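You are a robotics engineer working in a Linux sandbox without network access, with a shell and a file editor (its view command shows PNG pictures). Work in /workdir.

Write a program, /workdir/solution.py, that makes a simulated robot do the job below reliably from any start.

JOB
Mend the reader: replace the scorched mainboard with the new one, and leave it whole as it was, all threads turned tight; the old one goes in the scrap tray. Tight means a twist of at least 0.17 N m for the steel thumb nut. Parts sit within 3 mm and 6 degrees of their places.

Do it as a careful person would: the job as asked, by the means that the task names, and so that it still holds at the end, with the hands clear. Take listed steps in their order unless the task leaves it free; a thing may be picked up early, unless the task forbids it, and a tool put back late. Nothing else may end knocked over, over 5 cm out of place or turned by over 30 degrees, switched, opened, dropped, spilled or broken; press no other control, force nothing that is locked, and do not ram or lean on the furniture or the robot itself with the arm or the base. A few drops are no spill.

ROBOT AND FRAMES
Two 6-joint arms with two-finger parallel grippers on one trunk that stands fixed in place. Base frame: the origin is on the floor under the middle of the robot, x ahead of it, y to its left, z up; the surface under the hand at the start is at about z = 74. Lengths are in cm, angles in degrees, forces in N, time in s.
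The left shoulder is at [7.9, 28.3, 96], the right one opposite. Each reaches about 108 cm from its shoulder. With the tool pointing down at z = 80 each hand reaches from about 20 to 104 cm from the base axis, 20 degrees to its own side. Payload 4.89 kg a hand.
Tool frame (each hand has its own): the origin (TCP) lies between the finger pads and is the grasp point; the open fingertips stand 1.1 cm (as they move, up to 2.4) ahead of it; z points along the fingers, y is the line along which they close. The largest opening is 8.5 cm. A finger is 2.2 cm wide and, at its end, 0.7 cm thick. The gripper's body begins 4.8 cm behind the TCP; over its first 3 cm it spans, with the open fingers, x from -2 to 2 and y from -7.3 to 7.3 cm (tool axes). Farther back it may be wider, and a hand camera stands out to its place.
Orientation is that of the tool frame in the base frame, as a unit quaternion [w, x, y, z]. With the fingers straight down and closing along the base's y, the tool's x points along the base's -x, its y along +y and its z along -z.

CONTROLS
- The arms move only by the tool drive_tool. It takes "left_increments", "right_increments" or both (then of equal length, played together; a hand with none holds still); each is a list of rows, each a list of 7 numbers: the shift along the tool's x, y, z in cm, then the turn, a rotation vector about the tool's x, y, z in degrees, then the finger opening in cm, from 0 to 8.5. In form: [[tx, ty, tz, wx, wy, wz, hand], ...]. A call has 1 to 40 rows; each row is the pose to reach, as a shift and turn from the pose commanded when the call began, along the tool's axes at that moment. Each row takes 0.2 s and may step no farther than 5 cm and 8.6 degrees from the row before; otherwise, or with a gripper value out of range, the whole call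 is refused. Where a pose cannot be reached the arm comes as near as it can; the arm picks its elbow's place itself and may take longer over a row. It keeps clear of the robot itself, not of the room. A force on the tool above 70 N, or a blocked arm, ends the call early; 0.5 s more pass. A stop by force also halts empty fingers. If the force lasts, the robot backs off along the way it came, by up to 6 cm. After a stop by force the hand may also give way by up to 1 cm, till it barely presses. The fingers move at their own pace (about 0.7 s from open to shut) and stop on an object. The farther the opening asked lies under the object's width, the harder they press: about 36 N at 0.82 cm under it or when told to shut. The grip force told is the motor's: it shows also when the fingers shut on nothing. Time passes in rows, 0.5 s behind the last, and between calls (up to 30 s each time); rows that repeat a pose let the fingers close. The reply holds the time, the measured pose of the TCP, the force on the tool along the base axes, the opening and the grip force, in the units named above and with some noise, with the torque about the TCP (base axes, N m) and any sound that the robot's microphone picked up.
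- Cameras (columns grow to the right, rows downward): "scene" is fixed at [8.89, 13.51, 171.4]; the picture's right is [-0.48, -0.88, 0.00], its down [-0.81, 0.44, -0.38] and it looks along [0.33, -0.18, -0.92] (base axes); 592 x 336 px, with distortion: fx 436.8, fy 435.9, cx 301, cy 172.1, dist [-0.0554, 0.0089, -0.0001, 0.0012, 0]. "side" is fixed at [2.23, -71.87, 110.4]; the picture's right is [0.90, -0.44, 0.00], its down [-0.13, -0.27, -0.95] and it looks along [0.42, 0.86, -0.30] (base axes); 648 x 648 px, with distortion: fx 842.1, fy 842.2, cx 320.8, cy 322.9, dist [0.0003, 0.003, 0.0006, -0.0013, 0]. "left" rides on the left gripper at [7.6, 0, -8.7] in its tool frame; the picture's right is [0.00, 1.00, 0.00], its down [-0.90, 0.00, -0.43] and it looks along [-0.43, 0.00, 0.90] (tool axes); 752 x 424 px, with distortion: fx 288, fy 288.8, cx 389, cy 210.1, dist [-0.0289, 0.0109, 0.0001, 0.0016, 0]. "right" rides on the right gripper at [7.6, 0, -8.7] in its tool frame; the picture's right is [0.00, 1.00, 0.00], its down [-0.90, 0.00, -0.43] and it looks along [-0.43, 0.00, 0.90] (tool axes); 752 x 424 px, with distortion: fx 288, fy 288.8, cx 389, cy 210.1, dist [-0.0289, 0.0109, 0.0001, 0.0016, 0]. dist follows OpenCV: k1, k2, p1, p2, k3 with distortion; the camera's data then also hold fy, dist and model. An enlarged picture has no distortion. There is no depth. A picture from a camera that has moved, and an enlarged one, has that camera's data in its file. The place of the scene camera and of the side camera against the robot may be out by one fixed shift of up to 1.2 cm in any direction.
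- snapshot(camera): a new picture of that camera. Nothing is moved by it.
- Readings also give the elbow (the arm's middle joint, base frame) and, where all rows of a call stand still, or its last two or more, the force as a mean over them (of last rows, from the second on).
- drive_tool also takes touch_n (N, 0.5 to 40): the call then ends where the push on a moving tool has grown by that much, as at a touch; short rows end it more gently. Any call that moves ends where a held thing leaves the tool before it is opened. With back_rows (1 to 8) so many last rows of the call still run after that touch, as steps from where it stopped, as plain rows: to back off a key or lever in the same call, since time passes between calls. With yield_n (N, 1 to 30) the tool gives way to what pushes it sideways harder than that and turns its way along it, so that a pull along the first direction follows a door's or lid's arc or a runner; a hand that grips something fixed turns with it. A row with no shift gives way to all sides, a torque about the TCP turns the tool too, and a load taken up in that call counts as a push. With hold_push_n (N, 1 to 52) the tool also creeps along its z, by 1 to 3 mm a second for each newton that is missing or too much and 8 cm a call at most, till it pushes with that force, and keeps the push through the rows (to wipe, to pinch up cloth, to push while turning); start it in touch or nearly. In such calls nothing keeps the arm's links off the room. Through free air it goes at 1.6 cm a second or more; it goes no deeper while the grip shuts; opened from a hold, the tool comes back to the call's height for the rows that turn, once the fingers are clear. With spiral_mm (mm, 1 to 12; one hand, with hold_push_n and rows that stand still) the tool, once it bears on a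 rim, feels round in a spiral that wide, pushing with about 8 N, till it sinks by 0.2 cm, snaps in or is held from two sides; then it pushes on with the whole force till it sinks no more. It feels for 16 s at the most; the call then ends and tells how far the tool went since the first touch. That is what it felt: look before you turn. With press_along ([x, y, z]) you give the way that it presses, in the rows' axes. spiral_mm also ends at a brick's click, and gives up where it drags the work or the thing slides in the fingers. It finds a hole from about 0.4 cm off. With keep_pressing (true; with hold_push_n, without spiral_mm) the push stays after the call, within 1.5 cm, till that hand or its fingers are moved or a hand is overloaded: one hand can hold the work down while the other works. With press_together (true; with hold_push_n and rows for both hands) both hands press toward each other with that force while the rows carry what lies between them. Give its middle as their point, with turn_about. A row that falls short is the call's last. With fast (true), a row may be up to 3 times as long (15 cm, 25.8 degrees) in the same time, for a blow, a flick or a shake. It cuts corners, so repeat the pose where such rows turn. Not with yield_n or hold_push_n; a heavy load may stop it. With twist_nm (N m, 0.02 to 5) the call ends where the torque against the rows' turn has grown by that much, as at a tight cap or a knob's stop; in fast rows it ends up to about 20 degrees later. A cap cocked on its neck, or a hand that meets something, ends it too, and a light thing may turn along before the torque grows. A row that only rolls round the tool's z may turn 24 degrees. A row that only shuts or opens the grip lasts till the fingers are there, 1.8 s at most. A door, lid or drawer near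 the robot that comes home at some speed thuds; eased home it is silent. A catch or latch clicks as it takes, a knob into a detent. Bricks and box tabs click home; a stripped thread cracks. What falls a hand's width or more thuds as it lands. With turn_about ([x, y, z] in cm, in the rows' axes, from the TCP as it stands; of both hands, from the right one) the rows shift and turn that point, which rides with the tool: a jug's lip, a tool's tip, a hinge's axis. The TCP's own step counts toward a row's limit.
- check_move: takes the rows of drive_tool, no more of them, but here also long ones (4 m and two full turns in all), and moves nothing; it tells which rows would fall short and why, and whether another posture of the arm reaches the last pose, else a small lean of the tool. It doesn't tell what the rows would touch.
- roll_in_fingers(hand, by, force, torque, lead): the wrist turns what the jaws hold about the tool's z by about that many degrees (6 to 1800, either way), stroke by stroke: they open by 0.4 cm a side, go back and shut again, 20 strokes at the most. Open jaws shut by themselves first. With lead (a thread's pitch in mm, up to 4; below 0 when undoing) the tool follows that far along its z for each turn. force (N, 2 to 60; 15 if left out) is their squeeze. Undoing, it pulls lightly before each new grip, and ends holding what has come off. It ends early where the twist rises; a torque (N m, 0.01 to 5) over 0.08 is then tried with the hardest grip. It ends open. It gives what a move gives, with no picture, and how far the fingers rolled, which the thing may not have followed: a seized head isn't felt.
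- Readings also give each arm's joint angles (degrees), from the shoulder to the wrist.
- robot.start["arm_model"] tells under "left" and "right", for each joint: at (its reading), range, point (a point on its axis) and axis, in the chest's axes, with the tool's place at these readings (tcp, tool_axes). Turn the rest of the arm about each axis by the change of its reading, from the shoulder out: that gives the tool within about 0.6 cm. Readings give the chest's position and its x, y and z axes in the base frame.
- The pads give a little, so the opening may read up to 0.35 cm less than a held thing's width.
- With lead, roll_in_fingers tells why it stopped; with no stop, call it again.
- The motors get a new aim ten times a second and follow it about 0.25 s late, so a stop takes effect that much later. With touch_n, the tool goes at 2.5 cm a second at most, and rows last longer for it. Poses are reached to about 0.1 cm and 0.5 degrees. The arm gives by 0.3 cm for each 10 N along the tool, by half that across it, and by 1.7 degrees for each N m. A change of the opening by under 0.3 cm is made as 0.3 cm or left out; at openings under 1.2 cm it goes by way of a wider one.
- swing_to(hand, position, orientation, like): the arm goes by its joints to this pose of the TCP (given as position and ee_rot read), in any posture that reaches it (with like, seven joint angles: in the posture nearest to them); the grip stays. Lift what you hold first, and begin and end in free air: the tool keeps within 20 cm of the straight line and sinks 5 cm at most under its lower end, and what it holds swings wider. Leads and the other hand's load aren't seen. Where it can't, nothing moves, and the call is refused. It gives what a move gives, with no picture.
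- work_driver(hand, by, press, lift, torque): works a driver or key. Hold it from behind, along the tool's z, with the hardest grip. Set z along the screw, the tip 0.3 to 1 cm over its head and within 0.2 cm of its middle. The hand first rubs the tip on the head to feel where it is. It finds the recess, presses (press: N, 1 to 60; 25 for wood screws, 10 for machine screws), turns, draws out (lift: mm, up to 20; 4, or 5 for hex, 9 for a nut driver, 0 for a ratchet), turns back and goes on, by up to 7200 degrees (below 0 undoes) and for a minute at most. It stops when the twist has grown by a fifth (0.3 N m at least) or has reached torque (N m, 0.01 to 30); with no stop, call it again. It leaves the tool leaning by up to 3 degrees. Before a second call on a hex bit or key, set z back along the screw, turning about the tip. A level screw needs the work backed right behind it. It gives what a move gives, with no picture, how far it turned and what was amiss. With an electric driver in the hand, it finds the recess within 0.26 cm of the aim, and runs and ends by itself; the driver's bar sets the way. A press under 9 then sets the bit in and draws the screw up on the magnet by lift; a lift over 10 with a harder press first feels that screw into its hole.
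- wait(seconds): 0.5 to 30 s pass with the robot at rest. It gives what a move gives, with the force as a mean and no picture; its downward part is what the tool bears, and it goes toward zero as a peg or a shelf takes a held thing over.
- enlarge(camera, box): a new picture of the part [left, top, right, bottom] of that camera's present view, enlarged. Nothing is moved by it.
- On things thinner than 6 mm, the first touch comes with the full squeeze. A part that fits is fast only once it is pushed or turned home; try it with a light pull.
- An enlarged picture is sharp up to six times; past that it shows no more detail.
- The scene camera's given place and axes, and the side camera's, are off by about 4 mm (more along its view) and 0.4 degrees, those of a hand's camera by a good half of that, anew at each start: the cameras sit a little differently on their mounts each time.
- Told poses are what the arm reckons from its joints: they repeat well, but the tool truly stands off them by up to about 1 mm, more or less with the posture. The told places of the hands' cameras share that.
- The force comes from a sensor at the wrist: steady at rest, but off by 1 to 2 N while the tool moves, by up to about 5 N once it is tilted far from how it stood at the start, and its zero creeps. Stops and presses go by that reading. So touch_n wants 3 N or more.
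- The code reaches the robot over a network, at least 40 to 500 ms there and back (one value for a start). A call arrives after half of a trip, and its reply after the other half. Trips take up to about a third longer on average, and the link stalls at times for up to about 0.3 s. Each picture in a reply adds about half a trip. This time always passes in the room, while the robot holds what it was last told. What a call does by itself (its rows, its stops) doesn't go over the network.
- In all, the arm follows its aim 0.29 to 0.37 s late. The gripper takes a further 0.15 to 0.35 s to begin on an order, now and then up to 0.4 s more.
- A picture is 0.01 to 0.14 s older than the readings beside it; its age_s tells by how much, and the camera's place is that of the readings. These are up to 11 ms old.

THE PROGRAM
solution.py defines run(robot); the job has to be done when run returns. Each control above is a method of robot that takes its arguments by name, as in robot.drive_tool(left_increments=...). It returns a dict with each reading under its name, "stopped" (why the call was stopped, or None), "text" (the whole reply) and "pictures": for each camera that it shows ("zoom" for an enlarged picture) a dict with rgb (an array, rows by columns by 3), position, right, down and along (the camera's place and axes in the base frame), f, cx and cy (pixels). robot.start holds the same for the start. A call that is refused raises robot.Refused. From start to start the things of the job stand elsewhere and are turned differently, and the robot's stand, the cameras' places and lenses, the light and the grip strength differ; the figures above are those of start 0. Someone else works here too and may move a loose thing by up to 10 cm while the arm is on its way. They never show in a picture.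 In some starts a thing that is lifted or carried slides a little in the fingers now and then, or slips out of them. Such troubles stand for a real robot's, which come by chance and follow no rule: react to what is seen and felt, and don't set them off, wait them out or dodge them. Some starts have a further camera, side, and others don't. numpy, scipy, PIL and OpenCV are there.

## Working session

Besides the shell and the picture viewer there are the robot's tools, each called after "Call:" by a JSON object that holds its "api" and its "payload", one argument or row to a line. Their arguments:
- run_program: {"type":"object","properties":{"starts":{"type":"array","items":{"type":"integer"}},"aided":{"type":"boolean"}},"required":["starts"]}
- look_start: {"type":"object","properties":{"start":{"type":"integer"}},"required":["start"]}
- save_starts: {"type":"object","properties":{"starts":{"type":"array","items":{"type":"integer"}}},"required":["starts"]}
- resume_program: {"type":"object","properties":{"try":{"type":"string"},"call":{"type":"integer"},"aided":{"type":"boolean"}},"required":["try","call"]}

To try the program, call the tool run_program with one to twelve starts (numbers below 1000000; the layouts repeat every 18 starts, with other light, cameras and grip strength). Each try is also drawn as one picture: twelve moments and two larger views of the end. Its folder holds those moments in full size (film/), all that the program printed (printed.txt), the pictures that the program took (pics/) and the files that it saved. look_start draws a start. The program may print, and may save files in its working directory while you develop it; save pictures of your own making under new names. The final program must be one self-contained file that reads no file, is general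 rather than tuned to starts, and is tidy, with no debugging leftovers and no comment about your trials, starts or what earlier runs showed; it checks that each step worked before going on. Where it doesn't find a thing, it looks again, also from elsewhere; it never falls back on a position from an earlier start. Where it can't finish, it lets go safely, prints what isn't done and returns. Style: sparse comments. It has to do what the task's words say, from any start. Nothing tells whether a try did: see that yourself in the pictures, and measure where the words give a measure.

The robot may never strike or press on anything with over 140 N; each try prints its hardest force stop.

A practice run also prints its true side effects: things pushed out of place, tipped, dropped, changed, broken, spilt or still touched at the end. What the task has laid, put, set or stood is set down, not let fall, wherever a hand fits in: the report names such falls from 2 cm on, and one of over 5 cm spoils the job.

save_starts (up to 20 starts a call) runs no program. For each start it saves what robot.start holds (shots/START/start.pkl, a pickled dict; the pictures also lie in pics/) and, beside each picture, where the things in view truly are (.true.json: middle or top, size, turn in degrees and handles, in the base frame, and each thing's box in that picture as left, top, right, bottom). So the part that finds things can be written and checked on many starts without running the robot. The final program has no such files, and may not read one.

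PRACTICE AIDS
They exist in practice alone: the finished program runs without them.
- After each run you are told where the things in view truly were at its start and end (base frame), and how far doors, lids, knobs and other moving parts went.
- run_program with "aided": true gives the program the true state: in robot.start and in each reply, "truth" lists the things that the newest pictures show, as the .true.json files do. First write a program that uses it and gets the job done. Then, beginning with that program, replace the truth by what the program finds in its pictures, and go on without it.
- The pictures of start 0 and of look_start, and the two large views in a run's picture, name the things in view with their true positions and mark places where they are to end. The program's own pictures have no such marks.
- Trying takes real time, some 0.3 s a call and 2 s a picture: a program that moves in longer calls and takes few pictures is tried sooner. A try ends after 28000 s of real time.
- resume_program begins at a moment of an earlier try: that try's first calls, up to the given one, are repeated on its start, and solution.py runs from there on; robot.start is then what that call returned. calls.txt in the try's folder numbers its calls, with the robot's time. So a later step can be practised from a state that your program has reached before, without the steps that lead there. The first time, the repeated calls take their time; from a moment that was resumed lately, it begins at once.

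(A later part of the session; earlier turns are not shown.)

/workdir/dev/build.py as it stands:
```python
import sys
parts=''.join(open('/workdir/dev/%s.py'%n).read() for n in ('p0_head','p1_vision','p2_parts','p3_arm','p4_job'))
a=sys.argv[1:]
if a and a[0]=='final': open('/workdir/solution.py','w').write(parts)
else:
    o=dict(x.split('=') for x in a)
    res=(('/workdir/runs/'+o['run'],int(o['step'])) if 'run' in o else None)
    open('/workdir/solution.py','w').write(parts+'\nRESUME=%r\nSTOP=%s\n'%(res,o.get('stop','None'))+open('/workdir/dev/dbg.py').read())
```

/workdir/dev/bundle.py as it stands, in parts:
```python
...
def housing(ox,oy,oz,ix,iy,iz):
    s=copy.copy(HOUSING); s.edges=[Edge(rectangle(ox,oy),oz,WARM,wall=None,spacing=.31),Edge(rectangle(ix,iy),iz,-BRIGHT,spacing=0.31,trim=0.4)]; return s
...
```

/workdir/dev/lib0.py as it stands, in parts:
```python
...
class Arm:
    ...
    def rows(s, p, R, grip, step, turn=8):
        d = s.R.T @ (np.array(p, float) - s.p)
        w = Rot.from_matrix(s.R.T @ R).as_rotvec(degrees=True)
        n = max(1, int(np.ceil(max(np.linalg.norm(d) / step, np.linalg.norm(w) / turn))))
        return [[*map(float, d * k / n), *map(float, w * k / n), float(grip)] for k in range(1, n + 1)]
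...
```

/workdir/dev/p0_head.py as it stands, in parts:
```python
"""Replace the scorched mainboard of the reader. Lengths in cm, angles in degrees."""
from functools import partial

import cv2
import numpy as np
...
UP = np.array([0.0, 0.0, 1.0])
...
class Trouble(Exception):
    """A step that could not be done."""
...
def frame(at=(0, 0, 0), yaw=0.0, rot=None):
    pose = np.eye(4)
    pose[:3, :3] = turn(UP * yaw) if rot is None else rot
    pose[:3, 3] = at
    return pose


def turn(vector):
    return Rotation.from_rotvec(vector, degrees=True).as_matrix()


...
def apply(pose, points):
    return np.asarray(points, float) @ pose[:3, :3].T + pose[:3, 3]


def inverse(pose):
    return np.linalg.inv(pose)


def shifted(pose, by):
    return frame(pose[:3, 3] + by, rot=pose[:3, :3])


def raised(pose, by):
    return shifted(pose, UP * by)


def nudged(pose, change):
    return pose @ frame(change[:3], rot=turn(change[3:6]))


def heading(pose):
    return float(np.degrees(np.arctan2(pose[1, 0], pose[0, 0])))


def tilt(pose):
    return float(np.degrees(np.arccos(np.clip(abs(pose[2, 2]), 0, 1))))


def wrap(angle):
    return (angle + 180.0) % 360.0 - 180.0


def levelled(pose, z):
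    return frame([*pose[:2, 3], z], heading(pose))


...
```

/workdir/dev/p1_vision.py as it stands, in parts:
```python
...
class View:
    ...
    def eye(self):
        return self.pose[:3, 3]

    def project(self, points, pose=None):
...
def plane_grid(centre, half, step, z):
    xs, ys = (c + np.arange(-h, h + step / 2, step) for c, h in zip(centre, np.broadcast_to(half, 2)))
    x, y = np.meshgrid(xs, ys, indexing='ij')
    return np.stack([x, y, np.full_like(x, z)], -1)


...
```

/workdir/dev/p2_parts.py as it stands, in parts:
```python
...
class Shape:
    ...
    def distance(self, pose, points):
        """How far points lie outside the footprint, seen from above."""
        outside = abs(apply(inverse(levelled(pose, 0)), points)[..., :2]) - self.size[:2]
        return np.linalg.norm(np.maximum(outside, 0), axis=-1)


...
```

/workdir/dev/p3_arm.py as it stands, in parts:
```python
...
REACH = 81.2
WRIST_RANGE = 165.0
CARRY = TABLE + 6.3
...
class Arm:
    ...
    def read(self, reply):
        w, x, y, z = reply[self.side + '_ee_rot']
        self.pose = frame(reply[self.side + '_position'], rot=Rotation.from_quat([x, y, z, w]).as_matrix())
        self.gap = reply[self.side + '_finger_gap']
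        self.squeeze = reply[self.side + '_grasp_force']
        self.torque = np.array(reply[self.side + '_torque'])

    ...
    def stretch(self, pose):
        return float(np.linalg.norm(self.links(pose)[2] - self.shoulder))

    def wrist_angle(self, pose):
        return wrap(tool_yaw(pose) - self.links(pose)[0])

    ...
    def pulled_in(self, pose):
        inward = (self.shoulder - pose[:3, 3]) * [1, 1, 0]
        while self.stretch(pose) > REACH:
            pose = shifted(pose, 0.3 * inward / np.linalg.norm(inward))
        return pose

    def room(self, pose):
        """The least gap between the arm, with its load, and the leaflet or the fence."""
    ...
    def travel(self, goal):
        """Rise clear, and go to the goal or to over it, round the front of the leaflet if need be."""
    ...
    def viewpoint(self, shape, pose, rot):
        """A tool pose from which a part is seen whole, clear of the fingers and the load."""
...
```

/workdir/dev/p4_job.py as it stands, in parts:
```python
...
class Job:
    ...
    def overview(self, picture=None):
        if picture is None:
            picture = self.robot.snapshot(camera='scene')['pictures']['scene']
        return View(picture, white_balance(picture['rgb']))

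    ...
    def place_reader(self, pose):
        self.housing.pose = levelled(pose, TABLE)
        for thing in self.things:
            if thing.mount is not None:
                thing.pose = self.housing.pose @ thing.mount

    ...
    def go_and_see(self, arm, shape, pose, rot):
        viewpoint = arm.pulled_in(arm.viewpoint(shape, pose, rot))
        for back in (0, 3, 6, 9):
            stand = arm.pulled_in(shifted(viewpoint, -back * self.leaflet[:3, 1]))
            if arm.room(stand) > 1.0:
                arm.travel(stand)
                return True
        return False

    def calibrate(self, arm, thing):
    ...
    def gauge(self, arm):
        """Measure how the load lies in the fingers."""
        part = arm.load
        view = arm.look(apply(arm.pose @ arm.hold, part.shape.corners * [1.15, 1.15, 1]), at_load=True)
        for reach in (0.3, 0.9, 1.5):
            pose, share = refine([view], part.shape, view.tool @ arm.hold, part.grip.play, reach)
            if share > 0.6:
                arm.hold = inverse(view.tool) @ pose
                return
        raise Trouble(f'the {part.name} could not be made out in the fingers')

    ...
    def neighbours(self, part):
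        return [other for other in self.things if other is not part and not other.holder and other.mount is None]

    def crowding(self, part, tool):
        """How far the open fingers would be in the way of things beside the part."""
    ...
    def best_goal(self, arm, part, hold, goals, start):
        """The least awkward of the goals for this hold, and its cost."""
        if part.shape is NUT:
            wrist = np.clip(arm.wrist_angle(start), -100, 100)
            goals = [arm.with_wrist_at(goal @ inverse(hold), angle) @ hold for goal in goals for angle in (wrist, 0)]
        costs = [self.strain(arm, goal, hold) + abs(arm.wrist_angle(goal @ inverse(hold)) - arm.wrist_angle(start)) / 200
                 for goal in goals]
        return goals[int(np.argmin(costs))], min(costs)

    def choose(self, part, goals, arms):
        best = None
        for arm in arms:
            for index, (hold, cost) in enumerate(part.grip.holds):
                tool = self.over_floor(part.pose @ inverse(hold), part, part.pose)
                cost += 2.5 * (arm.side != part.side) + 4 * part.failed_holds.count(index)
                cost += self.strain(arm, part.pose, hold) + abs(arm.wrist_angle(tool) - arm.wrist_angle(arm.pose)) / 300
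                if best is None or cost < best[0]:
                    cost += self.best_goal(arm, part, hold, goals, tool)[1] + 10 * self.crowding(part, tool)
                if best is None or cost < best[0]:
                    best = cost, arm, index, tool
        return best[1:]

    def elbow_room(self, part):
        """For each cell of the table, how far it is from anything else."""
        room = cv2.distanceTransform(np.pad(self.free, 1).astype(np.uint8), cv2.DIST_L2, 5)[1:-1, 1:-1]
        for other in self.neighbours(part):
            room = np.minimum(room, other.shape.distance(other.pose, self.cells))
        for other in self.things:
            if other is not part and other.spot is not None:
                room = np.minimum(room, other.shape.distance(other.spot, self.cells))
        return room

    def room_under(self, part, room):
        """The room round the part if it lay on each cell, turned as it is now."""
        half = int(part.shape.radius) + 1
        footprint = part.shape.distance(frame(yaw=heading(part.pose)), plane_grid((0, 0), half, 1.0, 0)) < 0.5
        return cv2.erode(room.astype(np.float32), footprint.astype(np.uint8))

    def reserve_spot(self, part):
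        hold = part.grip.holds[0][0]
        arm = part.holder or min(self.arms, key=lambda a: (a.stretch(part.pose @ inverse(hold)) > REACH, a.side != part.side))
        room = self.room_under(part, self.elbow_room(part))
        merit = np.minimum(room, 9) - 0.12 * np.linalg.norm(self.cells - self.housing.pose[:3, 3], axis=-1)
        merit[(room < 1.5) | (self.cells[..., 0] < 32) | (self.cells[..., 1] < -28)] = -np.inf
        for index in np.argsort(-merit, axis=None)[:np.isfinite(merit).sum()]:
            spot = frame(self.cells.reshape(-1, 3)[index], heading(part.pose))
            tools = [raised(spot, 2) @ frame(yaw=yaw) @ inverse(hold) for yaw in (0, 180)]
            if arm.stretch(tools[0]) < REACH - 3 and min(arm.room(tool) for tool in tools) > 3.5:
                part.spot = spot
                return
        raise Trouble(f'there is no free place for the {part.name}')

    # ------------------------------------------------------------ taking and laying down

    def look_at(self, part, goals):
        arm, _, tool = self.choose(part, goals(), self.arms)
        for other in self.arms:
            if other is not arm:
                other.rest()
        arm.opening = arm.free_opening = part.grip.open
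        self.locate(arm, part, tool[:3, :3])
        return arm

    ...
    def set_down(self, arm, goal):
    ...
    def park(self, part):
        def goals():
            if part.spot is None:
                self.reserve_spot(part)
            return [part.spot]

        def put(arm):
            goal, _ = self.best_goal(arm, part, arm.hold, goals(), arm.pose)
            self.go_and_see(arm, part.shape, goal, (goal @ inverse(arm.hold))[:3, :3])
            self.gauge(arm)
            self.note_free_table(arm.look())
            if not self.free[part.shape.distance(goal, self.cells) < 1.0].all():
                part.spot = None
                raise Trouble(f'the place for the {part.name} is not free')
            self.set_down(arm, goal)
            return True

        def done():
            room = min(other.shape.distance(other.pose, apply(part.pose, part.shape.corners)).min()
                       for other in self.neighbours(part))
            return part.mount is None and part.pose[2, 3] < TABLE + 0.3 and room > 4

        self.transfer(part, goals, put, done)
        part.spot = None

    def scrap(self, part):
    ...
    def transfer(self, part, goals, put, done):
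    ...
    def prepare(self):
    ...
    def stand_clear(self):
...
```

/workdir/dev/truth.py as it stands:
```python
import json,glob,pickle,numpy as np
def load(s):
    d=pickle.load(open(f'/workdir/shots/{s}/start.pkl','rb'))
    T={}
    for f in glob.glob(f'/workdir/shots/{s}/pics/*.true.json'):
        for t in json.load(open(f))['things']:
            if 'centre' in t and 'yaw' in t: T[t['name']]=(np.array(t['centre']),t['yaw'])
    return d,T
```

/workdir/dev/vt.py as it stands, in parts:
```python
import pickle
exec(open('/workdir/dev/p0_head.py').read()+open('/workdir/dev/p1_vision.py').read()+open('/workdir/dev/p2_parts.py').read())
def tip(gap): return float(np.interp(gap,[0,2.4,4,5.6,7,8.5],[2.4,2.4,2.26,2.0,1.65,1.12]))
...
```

```bash
cd /workdir/dev; cat > mock.py <<'E'
import sys,time
from truth import load
exec(''.join(open('/workdir/dev/%s.py'%n).read() for n in ('p0_head','p1_vision','p2_parts','p3_arm','p4_job')))
class Mock:
    class Refused(Exception): pass
    def __init__(s,start):
        s.start=start; s.r=dict(start); s.clock=0; s.job=None; s.minroom=99; s.maxstretch=0; s.maxw=0
    def snapshot(s,camera): return {'pictures':{camera:s.start['pictures'][camera]}}
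    def drive_tool(s,left_increments=None,right_increments=None,**o):
        side='left' if left_increments else 'right'; rows=left_increments or right_increments
        arm=s.job.arms[side=='right']; assert 0<len(rows)<=40
        prev=np.zeros(6); w=arm.wrist_angle(arm.pose)
        for r in rows:
            r=np.array(r[:6]); d=r-prev; pure=np.allclose(d[[0,1,3,4]],0)
            assert np.linalg.norm(d[:3])<=5 and np.linalg.norm(d[3:])<=(24 if pure else 8.6),(d,len(rows))
            prev=r; p=nudged(arm.pose,r)
            s.minroom=min(s.minroom,arm.room(p)); s.maxstretch=max(s.maxstretch,arm.stretch(p))
            w+=wrap(arm.wrist_angle(p)-w); s.maxw=max(s.maxw,abs(w))
        s.clock+=0.2*len(rows)+0.8
        q=Rotation.from_matrix(p[:3,:3]).as_quat()
        s.r[side+'_position']=p[:3,3]; s.r[side+'_ee_rot']=[q[3],*q[:3]]; s.r[side+'_finger_gap']=rows[-1][6]; s.r['stopped']=None
        return s.r
Arm.grips=lambda s,p:True
_f=Arm.feel
def feel(s,goal,step,force):
    up={0.12:0.9,0.15:0.3}.get(step,0); _f(s,raised(goal,up),step,force); return up>0
Arm.feel=feel
_r=Arm.roll
def roll(s,*a,**o): _r(s,*a,**o); return 'twist_nm' in o
Arm.roll=roll
Job.measure=lambda s,arm,t,g:g
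Job.gauge=lambda s,arm:None
Job.orient_boards=lambda s,arm:None
fit_mount=lambda v,sh,g:(np.zeros(6),g,1)
_l=Arm.look
def look(s,points=None,at_load=False):
    v=_l(s); 
    if s.robot.clock>15: v.screens=[(np.eye(4),[((-999,)*3,(999,)*3)])]; v.sees=lambda p:np.zeros(p.shape[:-1],bool)
    return v
Arm.look=look
_rr=Job.reach_round
def rr(s,arm,part,goals):
    _rr(s,arm,part,goals); s.note.append('%s:%s%d'%(part.name.split()[-1][:3],arm.side[0],tilt(arm.pose)+.5))
Job.reach_round=rr
ims=[]
for st in map(int,sys.argv[1:]):
    d,T=load(st); m=Mock(d); job=m.job=Job(m); job.note=[]; t=time.time()
    steps=job.steps(); steps[0][1](); spots=[(p.name.split()[-1],p.spot) for p in job.things if p.spot is not None]
    job.new.pose=levelled(frame(T['mainboard'][0],T['mainboard'][1]-90),75.4); job.tray.pose=levelled(frame(*T['scrap tray']),74); job.place_reader(frame(*T['yellow cover']))
    v=job.overview(); im=np.clip(v.rgb,0,255).astype('u1').copy()
    for p in job.things:
        if p.spot is not None: cv2.polylines(im,[v.project(apply(p.spot,p.shape.corners[::2])).astype('i')],True,(255,0,0),2)
    ims.append(cv2.resize(im,(390,222),interpolation=cv2.INTER_AREA))
    m.clock=16
    try:
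        for n,f in steps[1:]: f()
        job.stand_clear()
    except Trouble as e: print('FAIL',n,e)
    print(st,'clock %.0f room %.1f stretch %.1f w %.0f cpu %.0f'%(m.clock,m.minroom,m.maxstretch,m.maxw,time.time()-t),*job.note)
while len(ims)%4: ims.append(ims[0]*0)
cv2.imwrite('/workdir/m.png',np.vstack([np.hstack(ims[i:i+4]) for i in range(0,len(ims),4)])[...,::-1])
E
timeout 560 python mock.py $(seq 0 17)
```

```text
0 clock 560 room 4.8 stretch 59.4 w 160 cpu 9 nut:l0 nut:l0 cov:r0 bar:l0 boa:r0 boa:r0 bar:l0 cov:r0 nut:l0 nut:l0 nut:l0 nut:l0
1 clock 546 room 3.3 stretch 69.3 w 160 cpu 9 nut:l0 nut:l0 cov:l0 bar:l0 boa:r0 boa:r0 bar:l0 cov:l0 nut:l0 nut:l0 nut:l0 nut:l0
2 clock 534 room 3.2 stretch 63.1 w 160 cpu 9 nut:l0 nut:l0 cov:l0 bar:l0 boa:r0 boa:r0 bar:l0 cov:l0 nut:l0 nut:l0 nut:l0 nut:l0
3 clock 552 room 1.7 stretch 62.2 w 160 cpu 10 nut:l0 nut:l0 cov:l0 bar:l0 boa:r0 boa:r0 bar:l0 cov:l0 nut:l0 nut:l0 nut:l0 nut:l0
4 clock 549 room 3.7 stretch 60.3 w 160 cpu 10 nut:l0 nut:l0 cov:l0 bar:l0 boa:r0 boa:r0 bar:l0 cov:l0 nut:l0 nut:l0 nut:l0 nut:l0
5 clock 541 room 3.0 stretch 56.4 w 160 cpu 9 nut:l0 nut:l0 cov:l0 bar:l0 boa:r0 boa:r0 bar:l0 cov:l0 nut:l0 nut:l0 nut:l0 nut:l0
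6 clock 549 room 3.3 stretch 77.4 w 160 cpu 9 nut:l0 nut:l0 cov:l0 bar:l0 boa:r0 boa:r0 bar:l0 cov:l0 nut:l0 nut:l0 nut:l0 nut:l0
7 clock 552 room 3.1 stretch 76.5 w 160 cpu 10 nut:l0 nut:l0 cov:l0 bar:l0 boa:r0 boa:r0 bar:l0 cov:l0 nut:l0 nut:l0 nut:l0 nut:l0
8 clock 555 room 5.5 stretch 74.8 w 160 cpu 9 nut:l0 nut:l0 cov:l8 bar:l0 boa:r0 boa:r0 bar:l0 cov:l8 nut:l0 nut:l0 nut:l0 nut:l0
9 clock 548 room 1.4 stretch 73.0 w 160 cpu 9 nut:l0 nut:l0 cov:l0 bar:l0 boa:r0 boa:r0 bar:l0 cov:l0 nut:l0 nut:l0 nut:l0 nut:l0
10 clock 547 room 5.5 stretch 74.3 w 160 cpu 10 nut:l0 nut:l0 cov:l8 bar:l0 boa:r0 boa:r0 bar:l0 cov:l8 nut:l0 nut:l0 nut:l0 nut:l0
Trying again: the new board was not found.
Trying again: the new board was not found.
Trying again: the new board was not found.
Trying again: the new board was not found.
Trying again: the new board was not found.
Trying again: the new board was not found.
FAIL fit the new board the new board was not found
11 clock 398 room 3.0 stretch 78.6 w 160 cpu 163 nut:l0 nut:l0 cov:l0 bar:l0 boa:r0
12 clock 546 room 4.2 stretch 63.9 w 160 cpu 9 nut:l0 nut:l0 cov:l0 bar:l0 boa:r0 boa:r0 bar:l0 cov:l0 nut:l0 nut:l0 nut:l0 nut:l0
13 clock 543 room 3.8 stretch 59.0 w 160 cpu 8 nut:l0 nut:l0 cov:l8 bar:l0 boa:r0 boa:r0 bar:l0 cov:l8 nut:l0 nut:l0 nut:l0 nut:l0
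14 clock 556 room 3.2 stretch 72.8 w 160 cpu 8 nut:l0 nut:l0 cov:l24 bar:l0 boa:r0 boa:r0 bar:l0 cov:l24 nut:l0 nut:l0 nut:l0 nut:l0
Trying again: the second thumb nut is out of reach.
Trying again: the second thumb nut is out of reach.
Trying again: the second thumb nut is out of reach.
Trying again: the second thumb nut is out of reach.
Trying again: the second thumb nut is out of reach.
Trying again: the second thumb nut is out of reach.
FAIL take off the second thumb nut the second thumb nut is out of reach
15 clock 132 room 5.2 stretch 81.1 w 160 cpu 8 nut:l0
16 clock 551 room 3.0 stretch 66.0 w 160 cpu 9 nut:l0 nut:l0 cov:l0 bar:l0 boa:r0 boa:r0 bar:l0 cov:l0 nut:l0 nut:l0 nut:l0 nut:l0
17 clock 561 room 2.5 stretch 81.2 w 174 cpu 8 nut:l0 nut:l0 cov:l0 bar:l0 boa:r0 boa:r0 bar:l0 cov:l0 nut:l0 nut:l0 nut:l0 nut:l0
```

View /workdir/m.png

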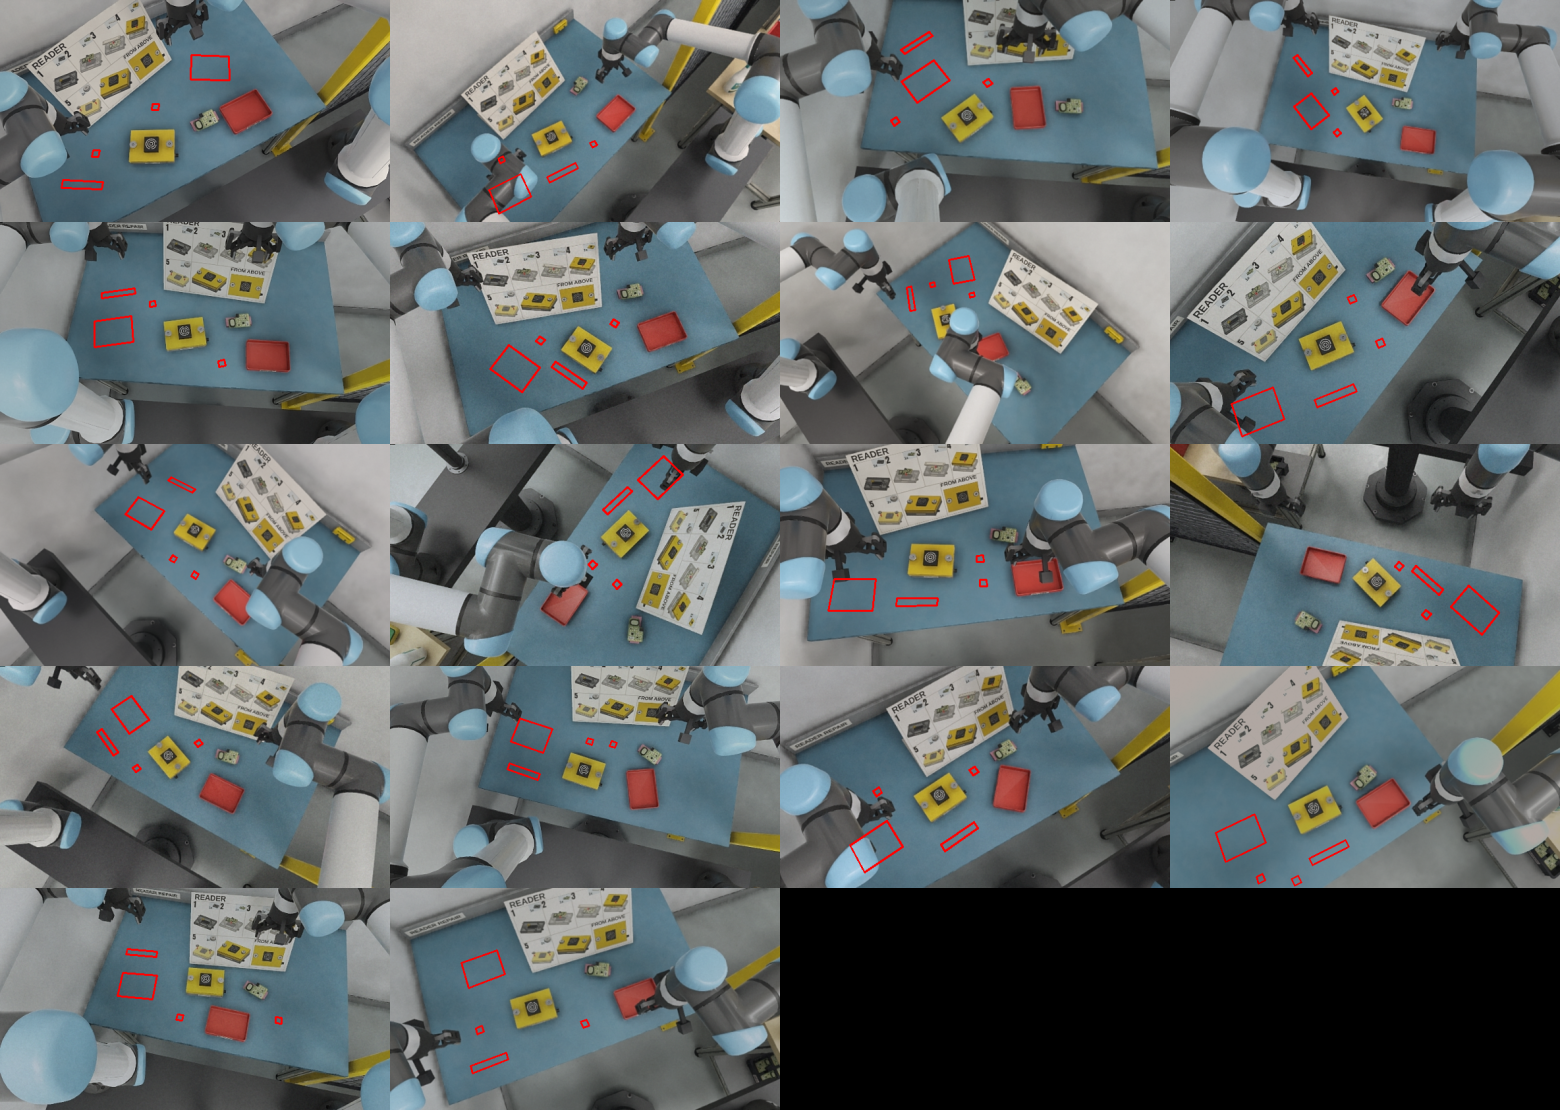

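```bash
cd /workdir/dev; cat > t7.py <<'E'
import sys
sys.argv=sys.argv[:1]
src=open('mock.py').read(); exec(src[:src.index('ims=[]')])
for st,name in ((14,'cover'),(8,'cover'),(11,'new')):
    d,T=load(st); m=Mock(d); job=m.job=Job(m); job.note=[]
    job.prepare()
    job.new.pose=levelled(frame(T['mainboard'][0],T['mainboard'][1]-90),75.4); job.place_reader(frame(*T['yellow cover']))
    p=getattr(job,name); goal=p.spot if name=='cover' else job.housing.pose@p.seat
    print(st,job.leaflet[:2,3],heading(job.leaflet),goal[:2,3])
    arm=job.arms[name=='new']
    for h,c in p.grip.holds:
        o=[]
        for pose in (p.pose,goal):
            t=pose@inverse(h); hi=raised(t,CARRY+.5-pose[2,3]); o.append('st %.1f room %.1f %.1f w %4.0f'%(arm.stretch(hi),arm.room(t),arm.room(hi),arm.wrist_angle(t)))
        v=arm.pulled_in(arm.viewpoint(p.shape,p.pose,(p.pose@inverse(h))[:3,:3]))
        print('  %.1f'%c,*o,'view',v[:3,3].round(1),'%.1f'%arm.room(v),sep=' | ')
E
python t7.py
```

```text
14 [75.7 -4.6] -84.0 [59. 43.]
  0.0 | st 53.0 room 10.9 13.1 w   20 | st 43.4 room 24.9 26.7 w  170 | view | [67.  15.8 86. ] | 9.7
  1.0 | st 56.5 room 10.3 12.5 w   19 | st 39.4 room 25.3 26.9 w  170 | view | [68.3 16.  86. ] | 8.1
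  1.5 | st 49.7 room 11.1 13.3 w   21 | st 47.5 room 24.5 26.2 w  171 | view | [65.8 15.7 86. ] | 10.7
  2.0 | st 60.0 room 9.2 11.3 w   18 | st 35.6 room 25.5 27.0 w  169 | view | [70.  16.2 86. ] | 5.7
  3.0 | st 46.6 room 11.4 13.6 w   22 | st 51.5 room 24.1 25.7 w  171 | view | [64.8 15.5 86. ] | 11.6
  3.0 | st 63.5 room 7.6 9.8 w   17 | st 31.9 room 25.6 27.2 w  168 | view | [72.1 16.4 86. ] | 2.4
  4.5 | st 43.7 room 11.6 13.8 w   24 | st 55.3 room 23.7 25.2 w  172 | view | [63.9 15.4 86. ] | 12.3
  0.0 | st 53.0 room 6.8 9.0 w -160 | st 43.4 room 24.9 26.7 w  -10 | view | [58.6 14.8 86. ] | 13.1
  1.0 | st 49.7 room 8.9 11.0 w -159 | st 47.5 room 24.5 26.2 w   -9 | view | [57.3 14.6 86. ] | 16.1
  1.5 | st 56.5 room 4.8 7.0 w -161 | st 39.4 room 25.3 26.9 w  -10 | view | [59.8 14.9 86. ] | 10.3
  2.0 | st 46.6 room 10.9 13.1 w -158 | st 51.5 room 24.1 25.7 w   -9 | view | [55.6 14.4 86. ] | 19.4
  3.0 | st 60.0 room 3.0 5.2 w -162 | st 35.6 room 25.5 27.0 w  -11 | view | [60.8 15.1 86. ] | 7.7
  3.0 | st 43.7 room 11.6 13.8 w -156 | st 55.3 room 23.7 25.2 w   -8 | view | [53.5 14.2 86. ] | 21.6
  4.5 | st 63.5 room 1.2 3.4 w -163 | st 31.9 room 25.6 27.2 w  -12 | view | [61.7 15.2 86. ] | 5.4
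8 [85.7  1.7] -102.0 [59. 39.]
  0.0 | st 57.6 room 18.4 20.6 w   24 | st 43.5 room 29.6 32.6 w -179 | view | [71.  13.9 86. ] | 17.5
  1.0 | st 60.9 room 18.2 20.4 w   23 | st 39.6 room 29.8 32.8 w -179 | view | [72.4 14.2 86. ] | 16.4
  1.5 | st 54.4 room 18.6 20.8 w   25 | st 47.4 room 28.4 31.2 w -179 | view | [69.9 13.7 86. ] | 18.4
  2.0 | st 64.3 room 18.0 20.2 w   22 | st 35.9 room 30.0 33.0 w -179 | view | [74.1 14.5 86. ] | 15.0
  3.0 | st 51.4 room 18.9 21.0 w   27 | st 51.4 room 27.1 29.9 w -179 | view | [68.8 13.5 86. ] | 19.2
  3.0 | st 67.7 room 17.1 19.3 w   21 | st 32.4 room 30.2 33.2 w -179 | view | [76.2 14.8 86. ] | 12.6
  4.5 | st 48.7 room 19.1 21.2 w   28 | st 55.2 room 25.9 28.6 w -179 | view | [68.  13.4 86. ] | 19.9
  0.0 | st 57.6 room 16.3 18.4 w -156 | st 43.5 room 29.6 32.6 w    1 | view | [62.8 12.5 86. ] | 22.2
  1.0 | st 54.4 room 18.2 20.4 w -155 | st 47.4 room 29.4 32.5 w    1 | view | [61.4 12.2 86. ] | 25.1
  1.5 | st 60.9 room 14.4 16.6 w -157 | st 39.6 room 29.8 32.8 w    1 | view | [63.9 12.7 86. ] | 19.6
  2.0 | st 51.4 room 18.9 21.0 w -153 | st 51.4 room 29.3 32.3 w    1 | view | [59.7 11.9 86. ] | 26.8
  3.0 | st 64.3 room 12.6 14.8 w -158 | st 35.9 room 30.0 33.0 w    1 | view | [65.  12.9 86. ] | 17.2
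  3.0 | st 48.7 room 19.1 21.2 w -152 | st 55.2 room 28.6 31.6 w    1 | view | [57.6 11.6 86. ] | 28.5
  4.5 | st 67.7 room 11.0 13.1 w -159 | st 32.4 room 30.2 33.2 w    1 | view | [65.8 13.  86. ] | 15.0
11 [93.4 12. ] -85.0 [78.2  1.5]
  0.0 | st 84.6 room 1.7 2.9 w -111 | st 73.5 room 11.5 13.8 w -145 | view | [ 95.4 -24.6  83.8] | 7.5
  1.0 | st 82.8 room 3.5 4.8 w -109 | st 70.1 room 11.6 13.9 w -143 | view | [ 97.  -25.6  83.8] | 4.3
  1.5 | st 86.5 room -0.0 1.1 w -113 | st 77.0 room 11.3 13.7 w -146 | view | [ 93.6 -23.9  83.8] | 7.0
  2.0 | st 81.1 room 5.2 5.2 w -107 | st 66.8 room 11.7 14.0 w -142 | view | [ 96.6 -27.2  83.8] | 0.1
  3.0 | st 88.4 room -1.4 -0.7 w -115 | st 80.5 room 10.3 12.7 w -147 | view | [ 91.9 -23.4  83.8] | 6.5
  3.0 | st 79.6 room 2.4 2.4 w -105 | st 63.9 room 11.7 14.1 w -140 | view | [ 96.  -29.2  83.8] | -4.3
  4.5 | st 90.4 room -2.5 -2.2 w -117 | st 84.0 room 8.9 11.3 w -149 | view | [ 89.8 -23.1  83.8] | 6.8
  0.0 | st 84.6 room 8.1 8.8 w   69 | st 73.5 room 11.5 13.8 w   35 | view | [ 93.7 -17.7  83.8] | 8.7
  1.0 | st 86.5 room 6.8 7.6 w   67 | st 77.0 room 11.3 13.7 w   34 | view | [ 91.8 -17.1  83.8] | 8.5
  1.5 | st 82.8 room 7.9 7.9 w   71 | st 70.1 room 11.6 13.9 w   37 | view | [ 95.7 -18.1  83.8] | 8.8
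  2.0 | st 88.4 room 3.8 5.9 w   65 | st 80.5 room 11.2 13.6 w   33 | view | [ 89.4 -16.4  83.8] | 8.5
  3.0 | st 81.1 room 5.2 5.2 w   73 | st 66.8 room 11.7 14.0 w   38 | view | [ 97.7 -18.5  83.8] | 7.3
  3.0 | st 90.4 room 0.9 3.2 w   63 | st 84.0 room 10.7 13.1 w   31 | view | [ 87.  -15.6  83.8] | 8.9
  4.5 | st 79.6 room 2.4 2.4 w   75 | st 63.9 room 11.7 14.1 w   40 | view | [ 98.9 -19.   83.8] | 4.6
```

```bash
cd /workdir/dev; python - <<'E'
s=open('p4_job.py').read()
def rep(a,b):
    global s
    assert s.count(a)==1,a
    s=s.replace(a,b)
rep('''        viewpoint = arm.pulled_in(arm.viewpoint(shape, pose, rot))
        for back in (0, 3, 6, 9):
            stand = arm.pulled_in(shifted(viewpoint, -back * self.leaflet[:3, 1]))
            if arm.room(stand) > 1.0:
                arm.travel(stand)
                return True
        return False
''','''        for back, yaw in product((0, 3, 7), (0, 25, -25, 90, -90, 180)):
            viewpoint = arm.viewpoint(shape, pose, turn(UP * yaw) @ rot)
            viewpoint = arm.pulled_in(shifted(viewpoint, -back * self.leaflet[:3, 1]))
            if arm.room(viewpoint) > 1.5 and abs(arm.wrist_angle(viewpoint)) < WRIST_RANGE:
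                arm.travel(viewpoint)
                return True
        return False
''')
rep('''                 for goal in goals]
        return goals[int(np.argmin(costs))], min(costs)
''','''                 for goal in goals]
        return goals[int(np.argmin(costs))], min(costs)
''')
rep('''                if best is None or cost < best[0]:
                    cost += self.best_goal(arm, part, hold, goals, tool)[1] + 10 * self.crowding(part, tool)
''','''                if best is None or cost < best[0]:
                    cost += 10 * self.crowding(part, tool)
                    cost += self.best_goal(arm, part, hold, goals, tool)[1] if goals else 0
''')
a=s.index("    def elbow_room"); b=s.index("    # ------------------------------------------------------------ taking and laying")
s=s[:a]+'''    def elbow_room(self, part):
        """For each cell of the table, the room round the part if it lay there, turned as it is now."""
        edge = cv2.distanceTransform(np.pad(self.free, 1).astype(np.uint8), cv2.DIST_L2, 5)[1:-1, 1:-1]
        room = np.where(edge < 3, 0, edge + 5)
        for other in self.neighbours(part):
            room = np.minimum(room, other.shape.distance(other.pose, self.cells))
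        for other in self.things:
            if other is not part and other.spot is not None:
                room = np.minimum(room, other.shape.distance(other.spot, self.cells))
        around = plane_grid((0, 0), int(part.shape.radius) + 1, 1.0, 0)
        footprint = part.shape.distance(frame(yaw=heading(part.pose)), around) < 0.5
        return cv2.erode(room.astype(np.float32), footprint.astype(np.uint8))

    def reserve_spot(self, part):
        arm = part.holder or self.choose(part, [], self.arms)[0]
        hold = arm.hold if part.holder else part.grip.holds[0][0]
        room = self.elbow_room(part)
        way = self.cells - self.housing.pose[:3, 3]
        merit = np.minimum(room, 11) - 0.1 * np.linalg.norm(way, axis=-1) - 2.0 * (way[..., 1] * arm.sign < 0)
        merit[(room < 2) | (self.cells[..., 0] < 30) | (self.cells[..., 1] < -28)] = -np.inf
        for index in np.argsort(-merit, axis=None)[:np.isfinite(merit).sum()]:
            spot = frame(self.cells.reshape(-1, 3)[index], heading(part.pose))
            tools = [raised(spot, 2) @ frame(yaw=yaw) @ inverse(hold) for yaw in (0, 180)]
            if 30 < arm.stretch(tools[0]) < REACH - 4 and min(arm.room(tool) for tool in tools) > 4:
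                part.spot = spot
                return
        raise Trouble(f'there is no free place for the {part.name}')

    def parking_pose(self, arm):
        part = arm.load
        part.pose = arm.pose @ arm.hold
        for _ in range(2):
            if part.spot is None:
                self.reserve_spot(part)
            goals = [part.spot @ frame(yaw=yaw) for yaw in (0, 25, -25)]
            goal, cost = self.best_goal(arm, part, arm.hold, goals[:1], arm.pose)
            if cost > 1:
                goal, cost = self.best_goal(arm, part, arm.hold, goals, arm.pose)
            if cost < 3:
                break
            part.spot = None
        return goal

'''+s[b:]
rep('''        def goals():
            if part.spot is None:
                self.reserve_spot(part)
            return [part.spot]

        def put(arm):
            goal, _ = self.best_goal(arm, part, arm.hold, goals(), arm.pose)
''','''        def put(arm):
            goal = self.parking_pose(arm)
''')
rep('''        self.transfer(part, goals, put, done)
        part.spot = None
''','''        self.transfer(part, list, put, done)
        part.spot = None
''')
rep('''        part = arm.load
        part.pose = arm.pose @ arm.hold
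        self.reserve_spot(part)
        self.set_down(arm, self.best_goal(arm, part, arm.hold, [part.spot], arm.pose)[0])
        part.spot = None
''','''        part = arm.load
        self.set_down(arm, self.parking_pose(arm))
        part.spot = None
''')
open('p4_job.py','w').write(s)
s=open('p0_head.py').read()
s=s.replace("from functools import partial\n","from functools import partial\nfrom itertools import product\n")
open('p0_head.py','w').write(s)
E
timeout 560 python mock.py $(seq 0 17)
```

```text
0 clock 545 room 3.7 stretch 62.6 w 160 cpu 9 nut:l0 nut:l0 cov:l0 bar:l0 boa:r0 boa:r0 bar:l0 cov:l0 nut:l0 nut:l0 nut:l0 nut:l0
1 clock 553 room 2.1 stretch 71.0 w 162 cpu 9 nut:l0 nut:l0 cov:l0 bar:l0 boa:r0 boa:r0 bar:l0 cov:l0 nut:l0 nut:l0 nut:l0 nut:l0
Trying again: the left arm has no free way.
Trying again: the left arm has no free way.
Trying again: the left arm has no free way.
Trying again: the left arm has no free way.
Trying again: the left arm has no free way.
Trying again: the left arm has no free way.
FAIL take off the second thumb nut the left arm has no free way
2 clock 123 room 2.8 stretch 67.1 w 160 cpu 8 nut:l0
3 clock 564 room 1.7 stretch 78.8 w 160 cpu 9 nut:l0 nut:l0 cov:l0 bar:l0 boa:r0 boa:r0 bar:l0 cov:l0 nut:l0 nut:l0 nut:l0 nut:l0
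4 clock 536 room 3.2 stretch 66.9 w 163 cpu 9 nut:l0 nut:l0 cov:l0 bar:l0 boa:r0 boa:r0 bar:l0 cov:l0 nut:l0 nut:l0 nut:l0 nut:l0
5 clock 542 room 3.0 stretch 57.7 w 160 cpu 9 nut:l0 nut:l0 cov:l0 bar:l0 boa:r0 boa:r0 bar:l0 cov:l0 nut:l0 nut:l0 nut:l0 nut:l0
6 clock 551 room 3.9 stretch 81.2 w 160 cpu 9 nut:l0 nut:l0 cov:l0 bar:l0 boa:r0 boa:r0 bar:l0 cov:l0 nut:l0 nut:l0 nut:l0 nut:l0
7 clock 560 room 4.0 stretch 72.1 w 160 cpu 8 nut:l0 nut:l0 cov:l0 bar:l0 boa:r0 boa:r0 bar:l0 cov:l0 nut:l0 nut:l0 nut:l0 nut:l0
8 clock 538 room 5.5 stretch 74.8 w 160 cpu 8 nut:l0 nut:l0 cov:l0 bar:l0 boa:r0 boa:r0 bar:l0 cov:l0 nut:l0 nut:l0 nut:l0 nut:l0
9 clock 574 room 2.8 stretch 73.0 w 162 cpu 9 nut:l0 nut:l0 cov:l0 bar:l0 boa:r0 boa:r0 bar:l0 cov:l0 nut:l0 nut:l0 nut:l0 nut:l0
10 clock 540 room 5.5 stretch 74.3 w 160 cpu 10 nut:l0 nut:l0 cov:l0 bar:l0 boa:r0 boa:r0 bar:l0 cov:l0 nut:l0 nut:l0 nut:l0 nut:l0
11 clock 569 room 2.6 stretch 81.2 w 160 cpu 9 nut:l0 nut:l0 cov:l0 bar:l0 boa:r0 boa:r16 bar:l0 cov:l0 nut:l0 nut:l0 nut:l0 nut:l0
12 clock 547 room 4.8 stretch 63.9 w 160 cpu 9 nut:l0 nut:l0 cov:l0 bar:l0 boa:r0 boa:r0 bar:l0 cov:l0 nut:l0 nut:l0 nut:l0 nut:l0
13 clock 523 room 3.3 stretch 59.0 w 160 cpu 8 nut:l0 nut:l0 cov:l0 bar:l0 boa:r0 boa:r0 bar:l0 cov:l0 nut:l0 nut:l0 nut:l0 nut:l0
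14 clock 541 room 3.0 stretch 80.9 w 162 cpu 9 nut:l0 nut:l0 cov:l0 bar:l0 boa:r0 boa:r0 bar:l0 cov:l0 nut:l0 nut:l0 nut:l0 nut:l0
15 clock 559 room 3.6 stretch 81.2 w 160 cpu 9 nut:l0 nut:r0 cov:l0 bar:l0 boa:r0 boa:r0 bar:l0 cov:l0 nut:l0 nut:l0 nut:r0 nut:r0
16 clock 538 room 2.9 stretch 76.3 w 160 cpu 9 nut:l0 nut:l0 cov:l0 bar:l0 boa:r0 boa:r0 bar:l0 cov:l0 nut:l0 nut:l0 nut:l0 nut:l0
17 clock 543 room 2.5 stretch 80.9 w 160 cpu 9 nut:l0 nut:l0 cov:l0 bar:l0 boa:r0 boa:r0 bar:l0 cov:l0 nut:l0 nut:l0 nut:l0 nut:l0
```

View /workdir/m.png

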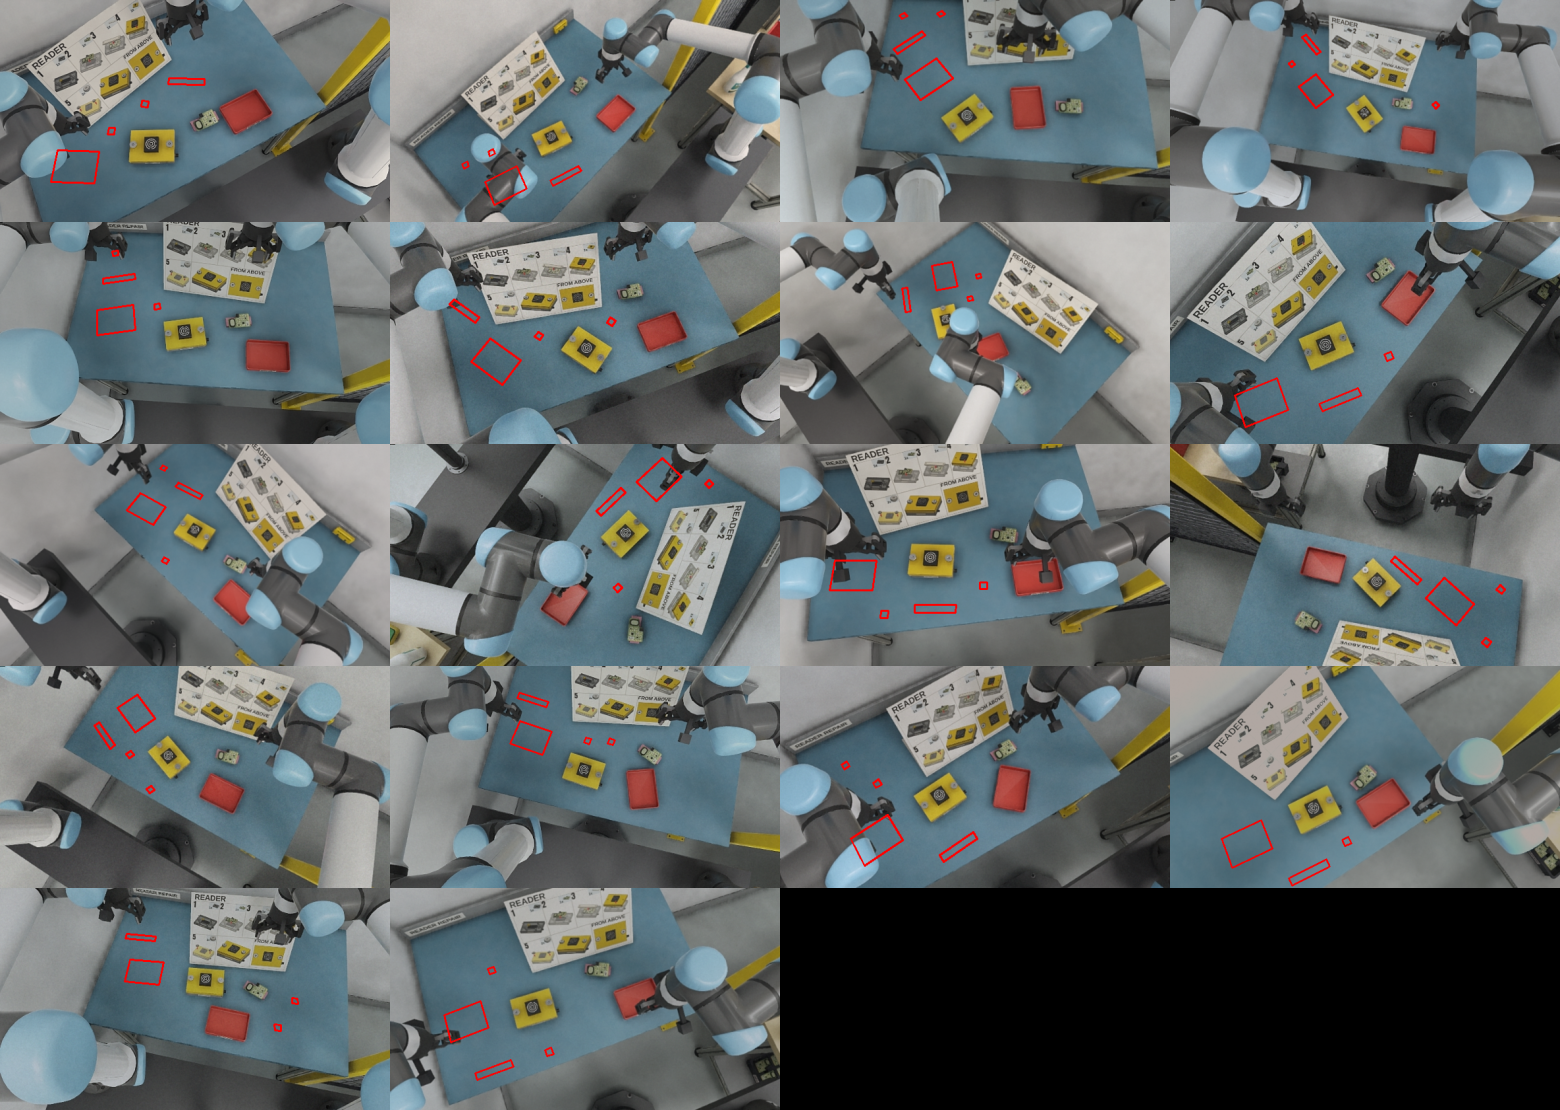

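```bash
cd /workdir/dev; cat > ed.py <<'E'
class F:
    def __init__(s,n): s.n='/workdir/dev/'+n+'.py'; s.s=open(s.n).read()
    def rep(s,a,b):
        assert s.s.count(a)==1,(s.s.count(a),a)
        s.s=s.s.replace(a,b); open(s.n,'w').write(s.s); return s
    def between(s,a,b,new):
        i=s.s.index(a); j=s.s.index(b,i); s.s=s.s[:i]+new+s.s[j:]; open(s.n,'w').write(s.s); return s
E
python - <<'E'
from ed import F
F('p4_job').rep("merit = np.minimum(room, 11) - 0.1 * np.linalg.norm(way, axis=-1) - 2.0 * (way[..., 1] * arm.sign < 0)","merit = np.minimum(room, 9) - 0.1 * np.linalg.norm(way, axis=-1) - 2.5 * (way[..., 1] * arm.sign < 0)").rep(
"        merit[(room < 2) | (self.cells[..., 0] < 30) | (self.cells[..., 1] < -28)] = -np.inf\n",
"""        behind = apply(inverse(self.leaflet), self.cells)[..., 1] > 4
        merit[(room < 2) | behind | (self.cells[..., 0] < 30) | (self.cells[..., 1] < -28)] = -np.inf
""").rep("for tool in tools) > 4:","for tool in tools) > 5:")
F('p3_arm').rep("""        for back in (0, 6, 12, 18, 26):
            stops = [self.pose, self.pulled_in(start), goal]
            if back:
                away = [shifted(pose, -min(back, max(pose[0, 3] - 32, 0)) * self.leaflet[:3, 1]) for pose in stops[1:]]
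                stops[2:2] = [self.pulled_in(pose) for pose in away]
""","""        for before in (None, 5, 9, 13, 17):
            stops = [self.pose, self.pulled_in(start), goal]
            if before:
                backs = [max(0, before + (inverse(self.leaflet) @ pose)[1, 3]) for pose in stops[1:]]
                stops[2:2] = [self.pulled_in(shifted(pose, -back * self.leaflet[:3, 1])) for pose, back in zip(stops[1:], backs)]
""")
E
timeout 560 python mock.py 0 2 3 9 11 15 16; python build.py stop=2
```

```text
0 clock 548 room 3.3 stretch 61.0 w 160 cpu 8 nut:l0 nut:l0 cov:l0 bar:l0 boa:r0 boa:r0 bar:l0 cov:l0 nut:l0 nut:l0 nut:l0 nut:l0
2 clock 539 room 5.1 stretch 63.1 w 160 cpu 9 nut:l0 nut:l0 cov:l0 bar:l0 boa:r0 boa:r0 bar:l0 cov:l0 nut:l0 nut:l0 nut:l0 nut:l0
3 clock 565 room 1.7 stretch 62.2 w 160 cpu 10 nut:l0 nut:l0 cov:l0 bar:l0 boa:r0 boa:r0 bar:l0 cov:l0 nut:l0 nut:l0 nut:l0 nut:l0
9 clock 558 room 2.8 stretch 73.0 w 161 cpu 10 nut:l0 nut:l0 cov:l0 bar:l0 boa:r0 boa:r0 bar:l0 cov:l0 nut:l0 nut:l0 nut:l0 nut:l0
11 clock 563 room 2.6 stretch 81.2 w 160 cpu 10 nut:l0 nut:l0 cov:l0 bar:l0 boa:r0 boa:r16 bar:l0 cov:l0 nut:l0 nut:l0 nut:l0 nut:l0
15 clock 560 room 3.5 stretch 81.2 w 160 cpu 10 nut:l0 nut:r0 cov:l0 bar:l0 boa:r0 boa:r0 bar:l0 cov:l0 nut:l0 nut:l0 nut:r0 nut:r0
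16 clock 540 room 2.9 stretch 67.1 w 160 cpu 10 nut:l0 nut:l0 cov:l0 bar:l0 boa:r0 boa:r0 bar:l0 cov:l0 nut:l0 nut:l0 nut:l0 nut:l0
```

Call:
{"api": "run_program", "payload": {
  "starts": [1]
}}

```text
start 1: the program ran to its end; ended at 158 s after 54 calls; force stops 0; side effects: none; picture: runs/014_start1/film.png
truly, at the start (base frame, cm): reader housing middle [63.3, 9.2, 76.7], turned -109.0 degrees; mainboard middle [74.4, -18.9, 75.9], turned 8.0 degrees; yellow cover middle [63.5, 9.8, 77.8], turned -109.0 degrees; steel thumb nut middle [65.5, 15.5, 78.8], turned -109.0 degrees; steel thumb nut middle [61.5, 4.0, 78.8], turned -109.0 degrees; scrap tray top [51.0, -20.3, 74.4], turned -90.0 degrees; scrap tray middle [51.0, -20.3, 75.3], turned -90.0 degrees; spare rest middle [74.4, -18.9, 74.7], turned -82.0 degrees; leaflet middle [90.7, 4.8, 87.3], turned -88.0 degrees
truly, at the end (base frame, cm): reader housing middle [63.2, 9.1, 76.7], turned -109.0 degrees; mainboard middle [74.4, -18.9, 75.9], turned 8.0 degrees; yellow cover middle [63.4, 9.7, 77.8], turned -109.0 degrees; steel thumb nut middle [65.5, 15.4, 78.8], turned -109.0 degrees; steel thumb nut middle [46.9, 11.8, 74.7], turned -68.0 degrees; scrap tray top [51.0, -20.3, 74.4], turned -90.0 degrees; scrap tray middle [51.0, -20.3, 75.3], turned -90.0 degrees; spare rest middle [74.4, -18.9, 74.7], turned -82.0 degrees
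truly, parts that move: spray bottle trigger turns from 0 (shut) to 20 (open) degrees: -0 at the start, -0 to -0 on the way, -0 at the end
step 0 find the parts call 0 clock 0.0
step 1 take off the first thumb nut call 6 clock 15.2
The reader is mended: new board in, both nuts tight, the old board in the scrap tray.
calls 54 clock 157.4 cpu 9
```

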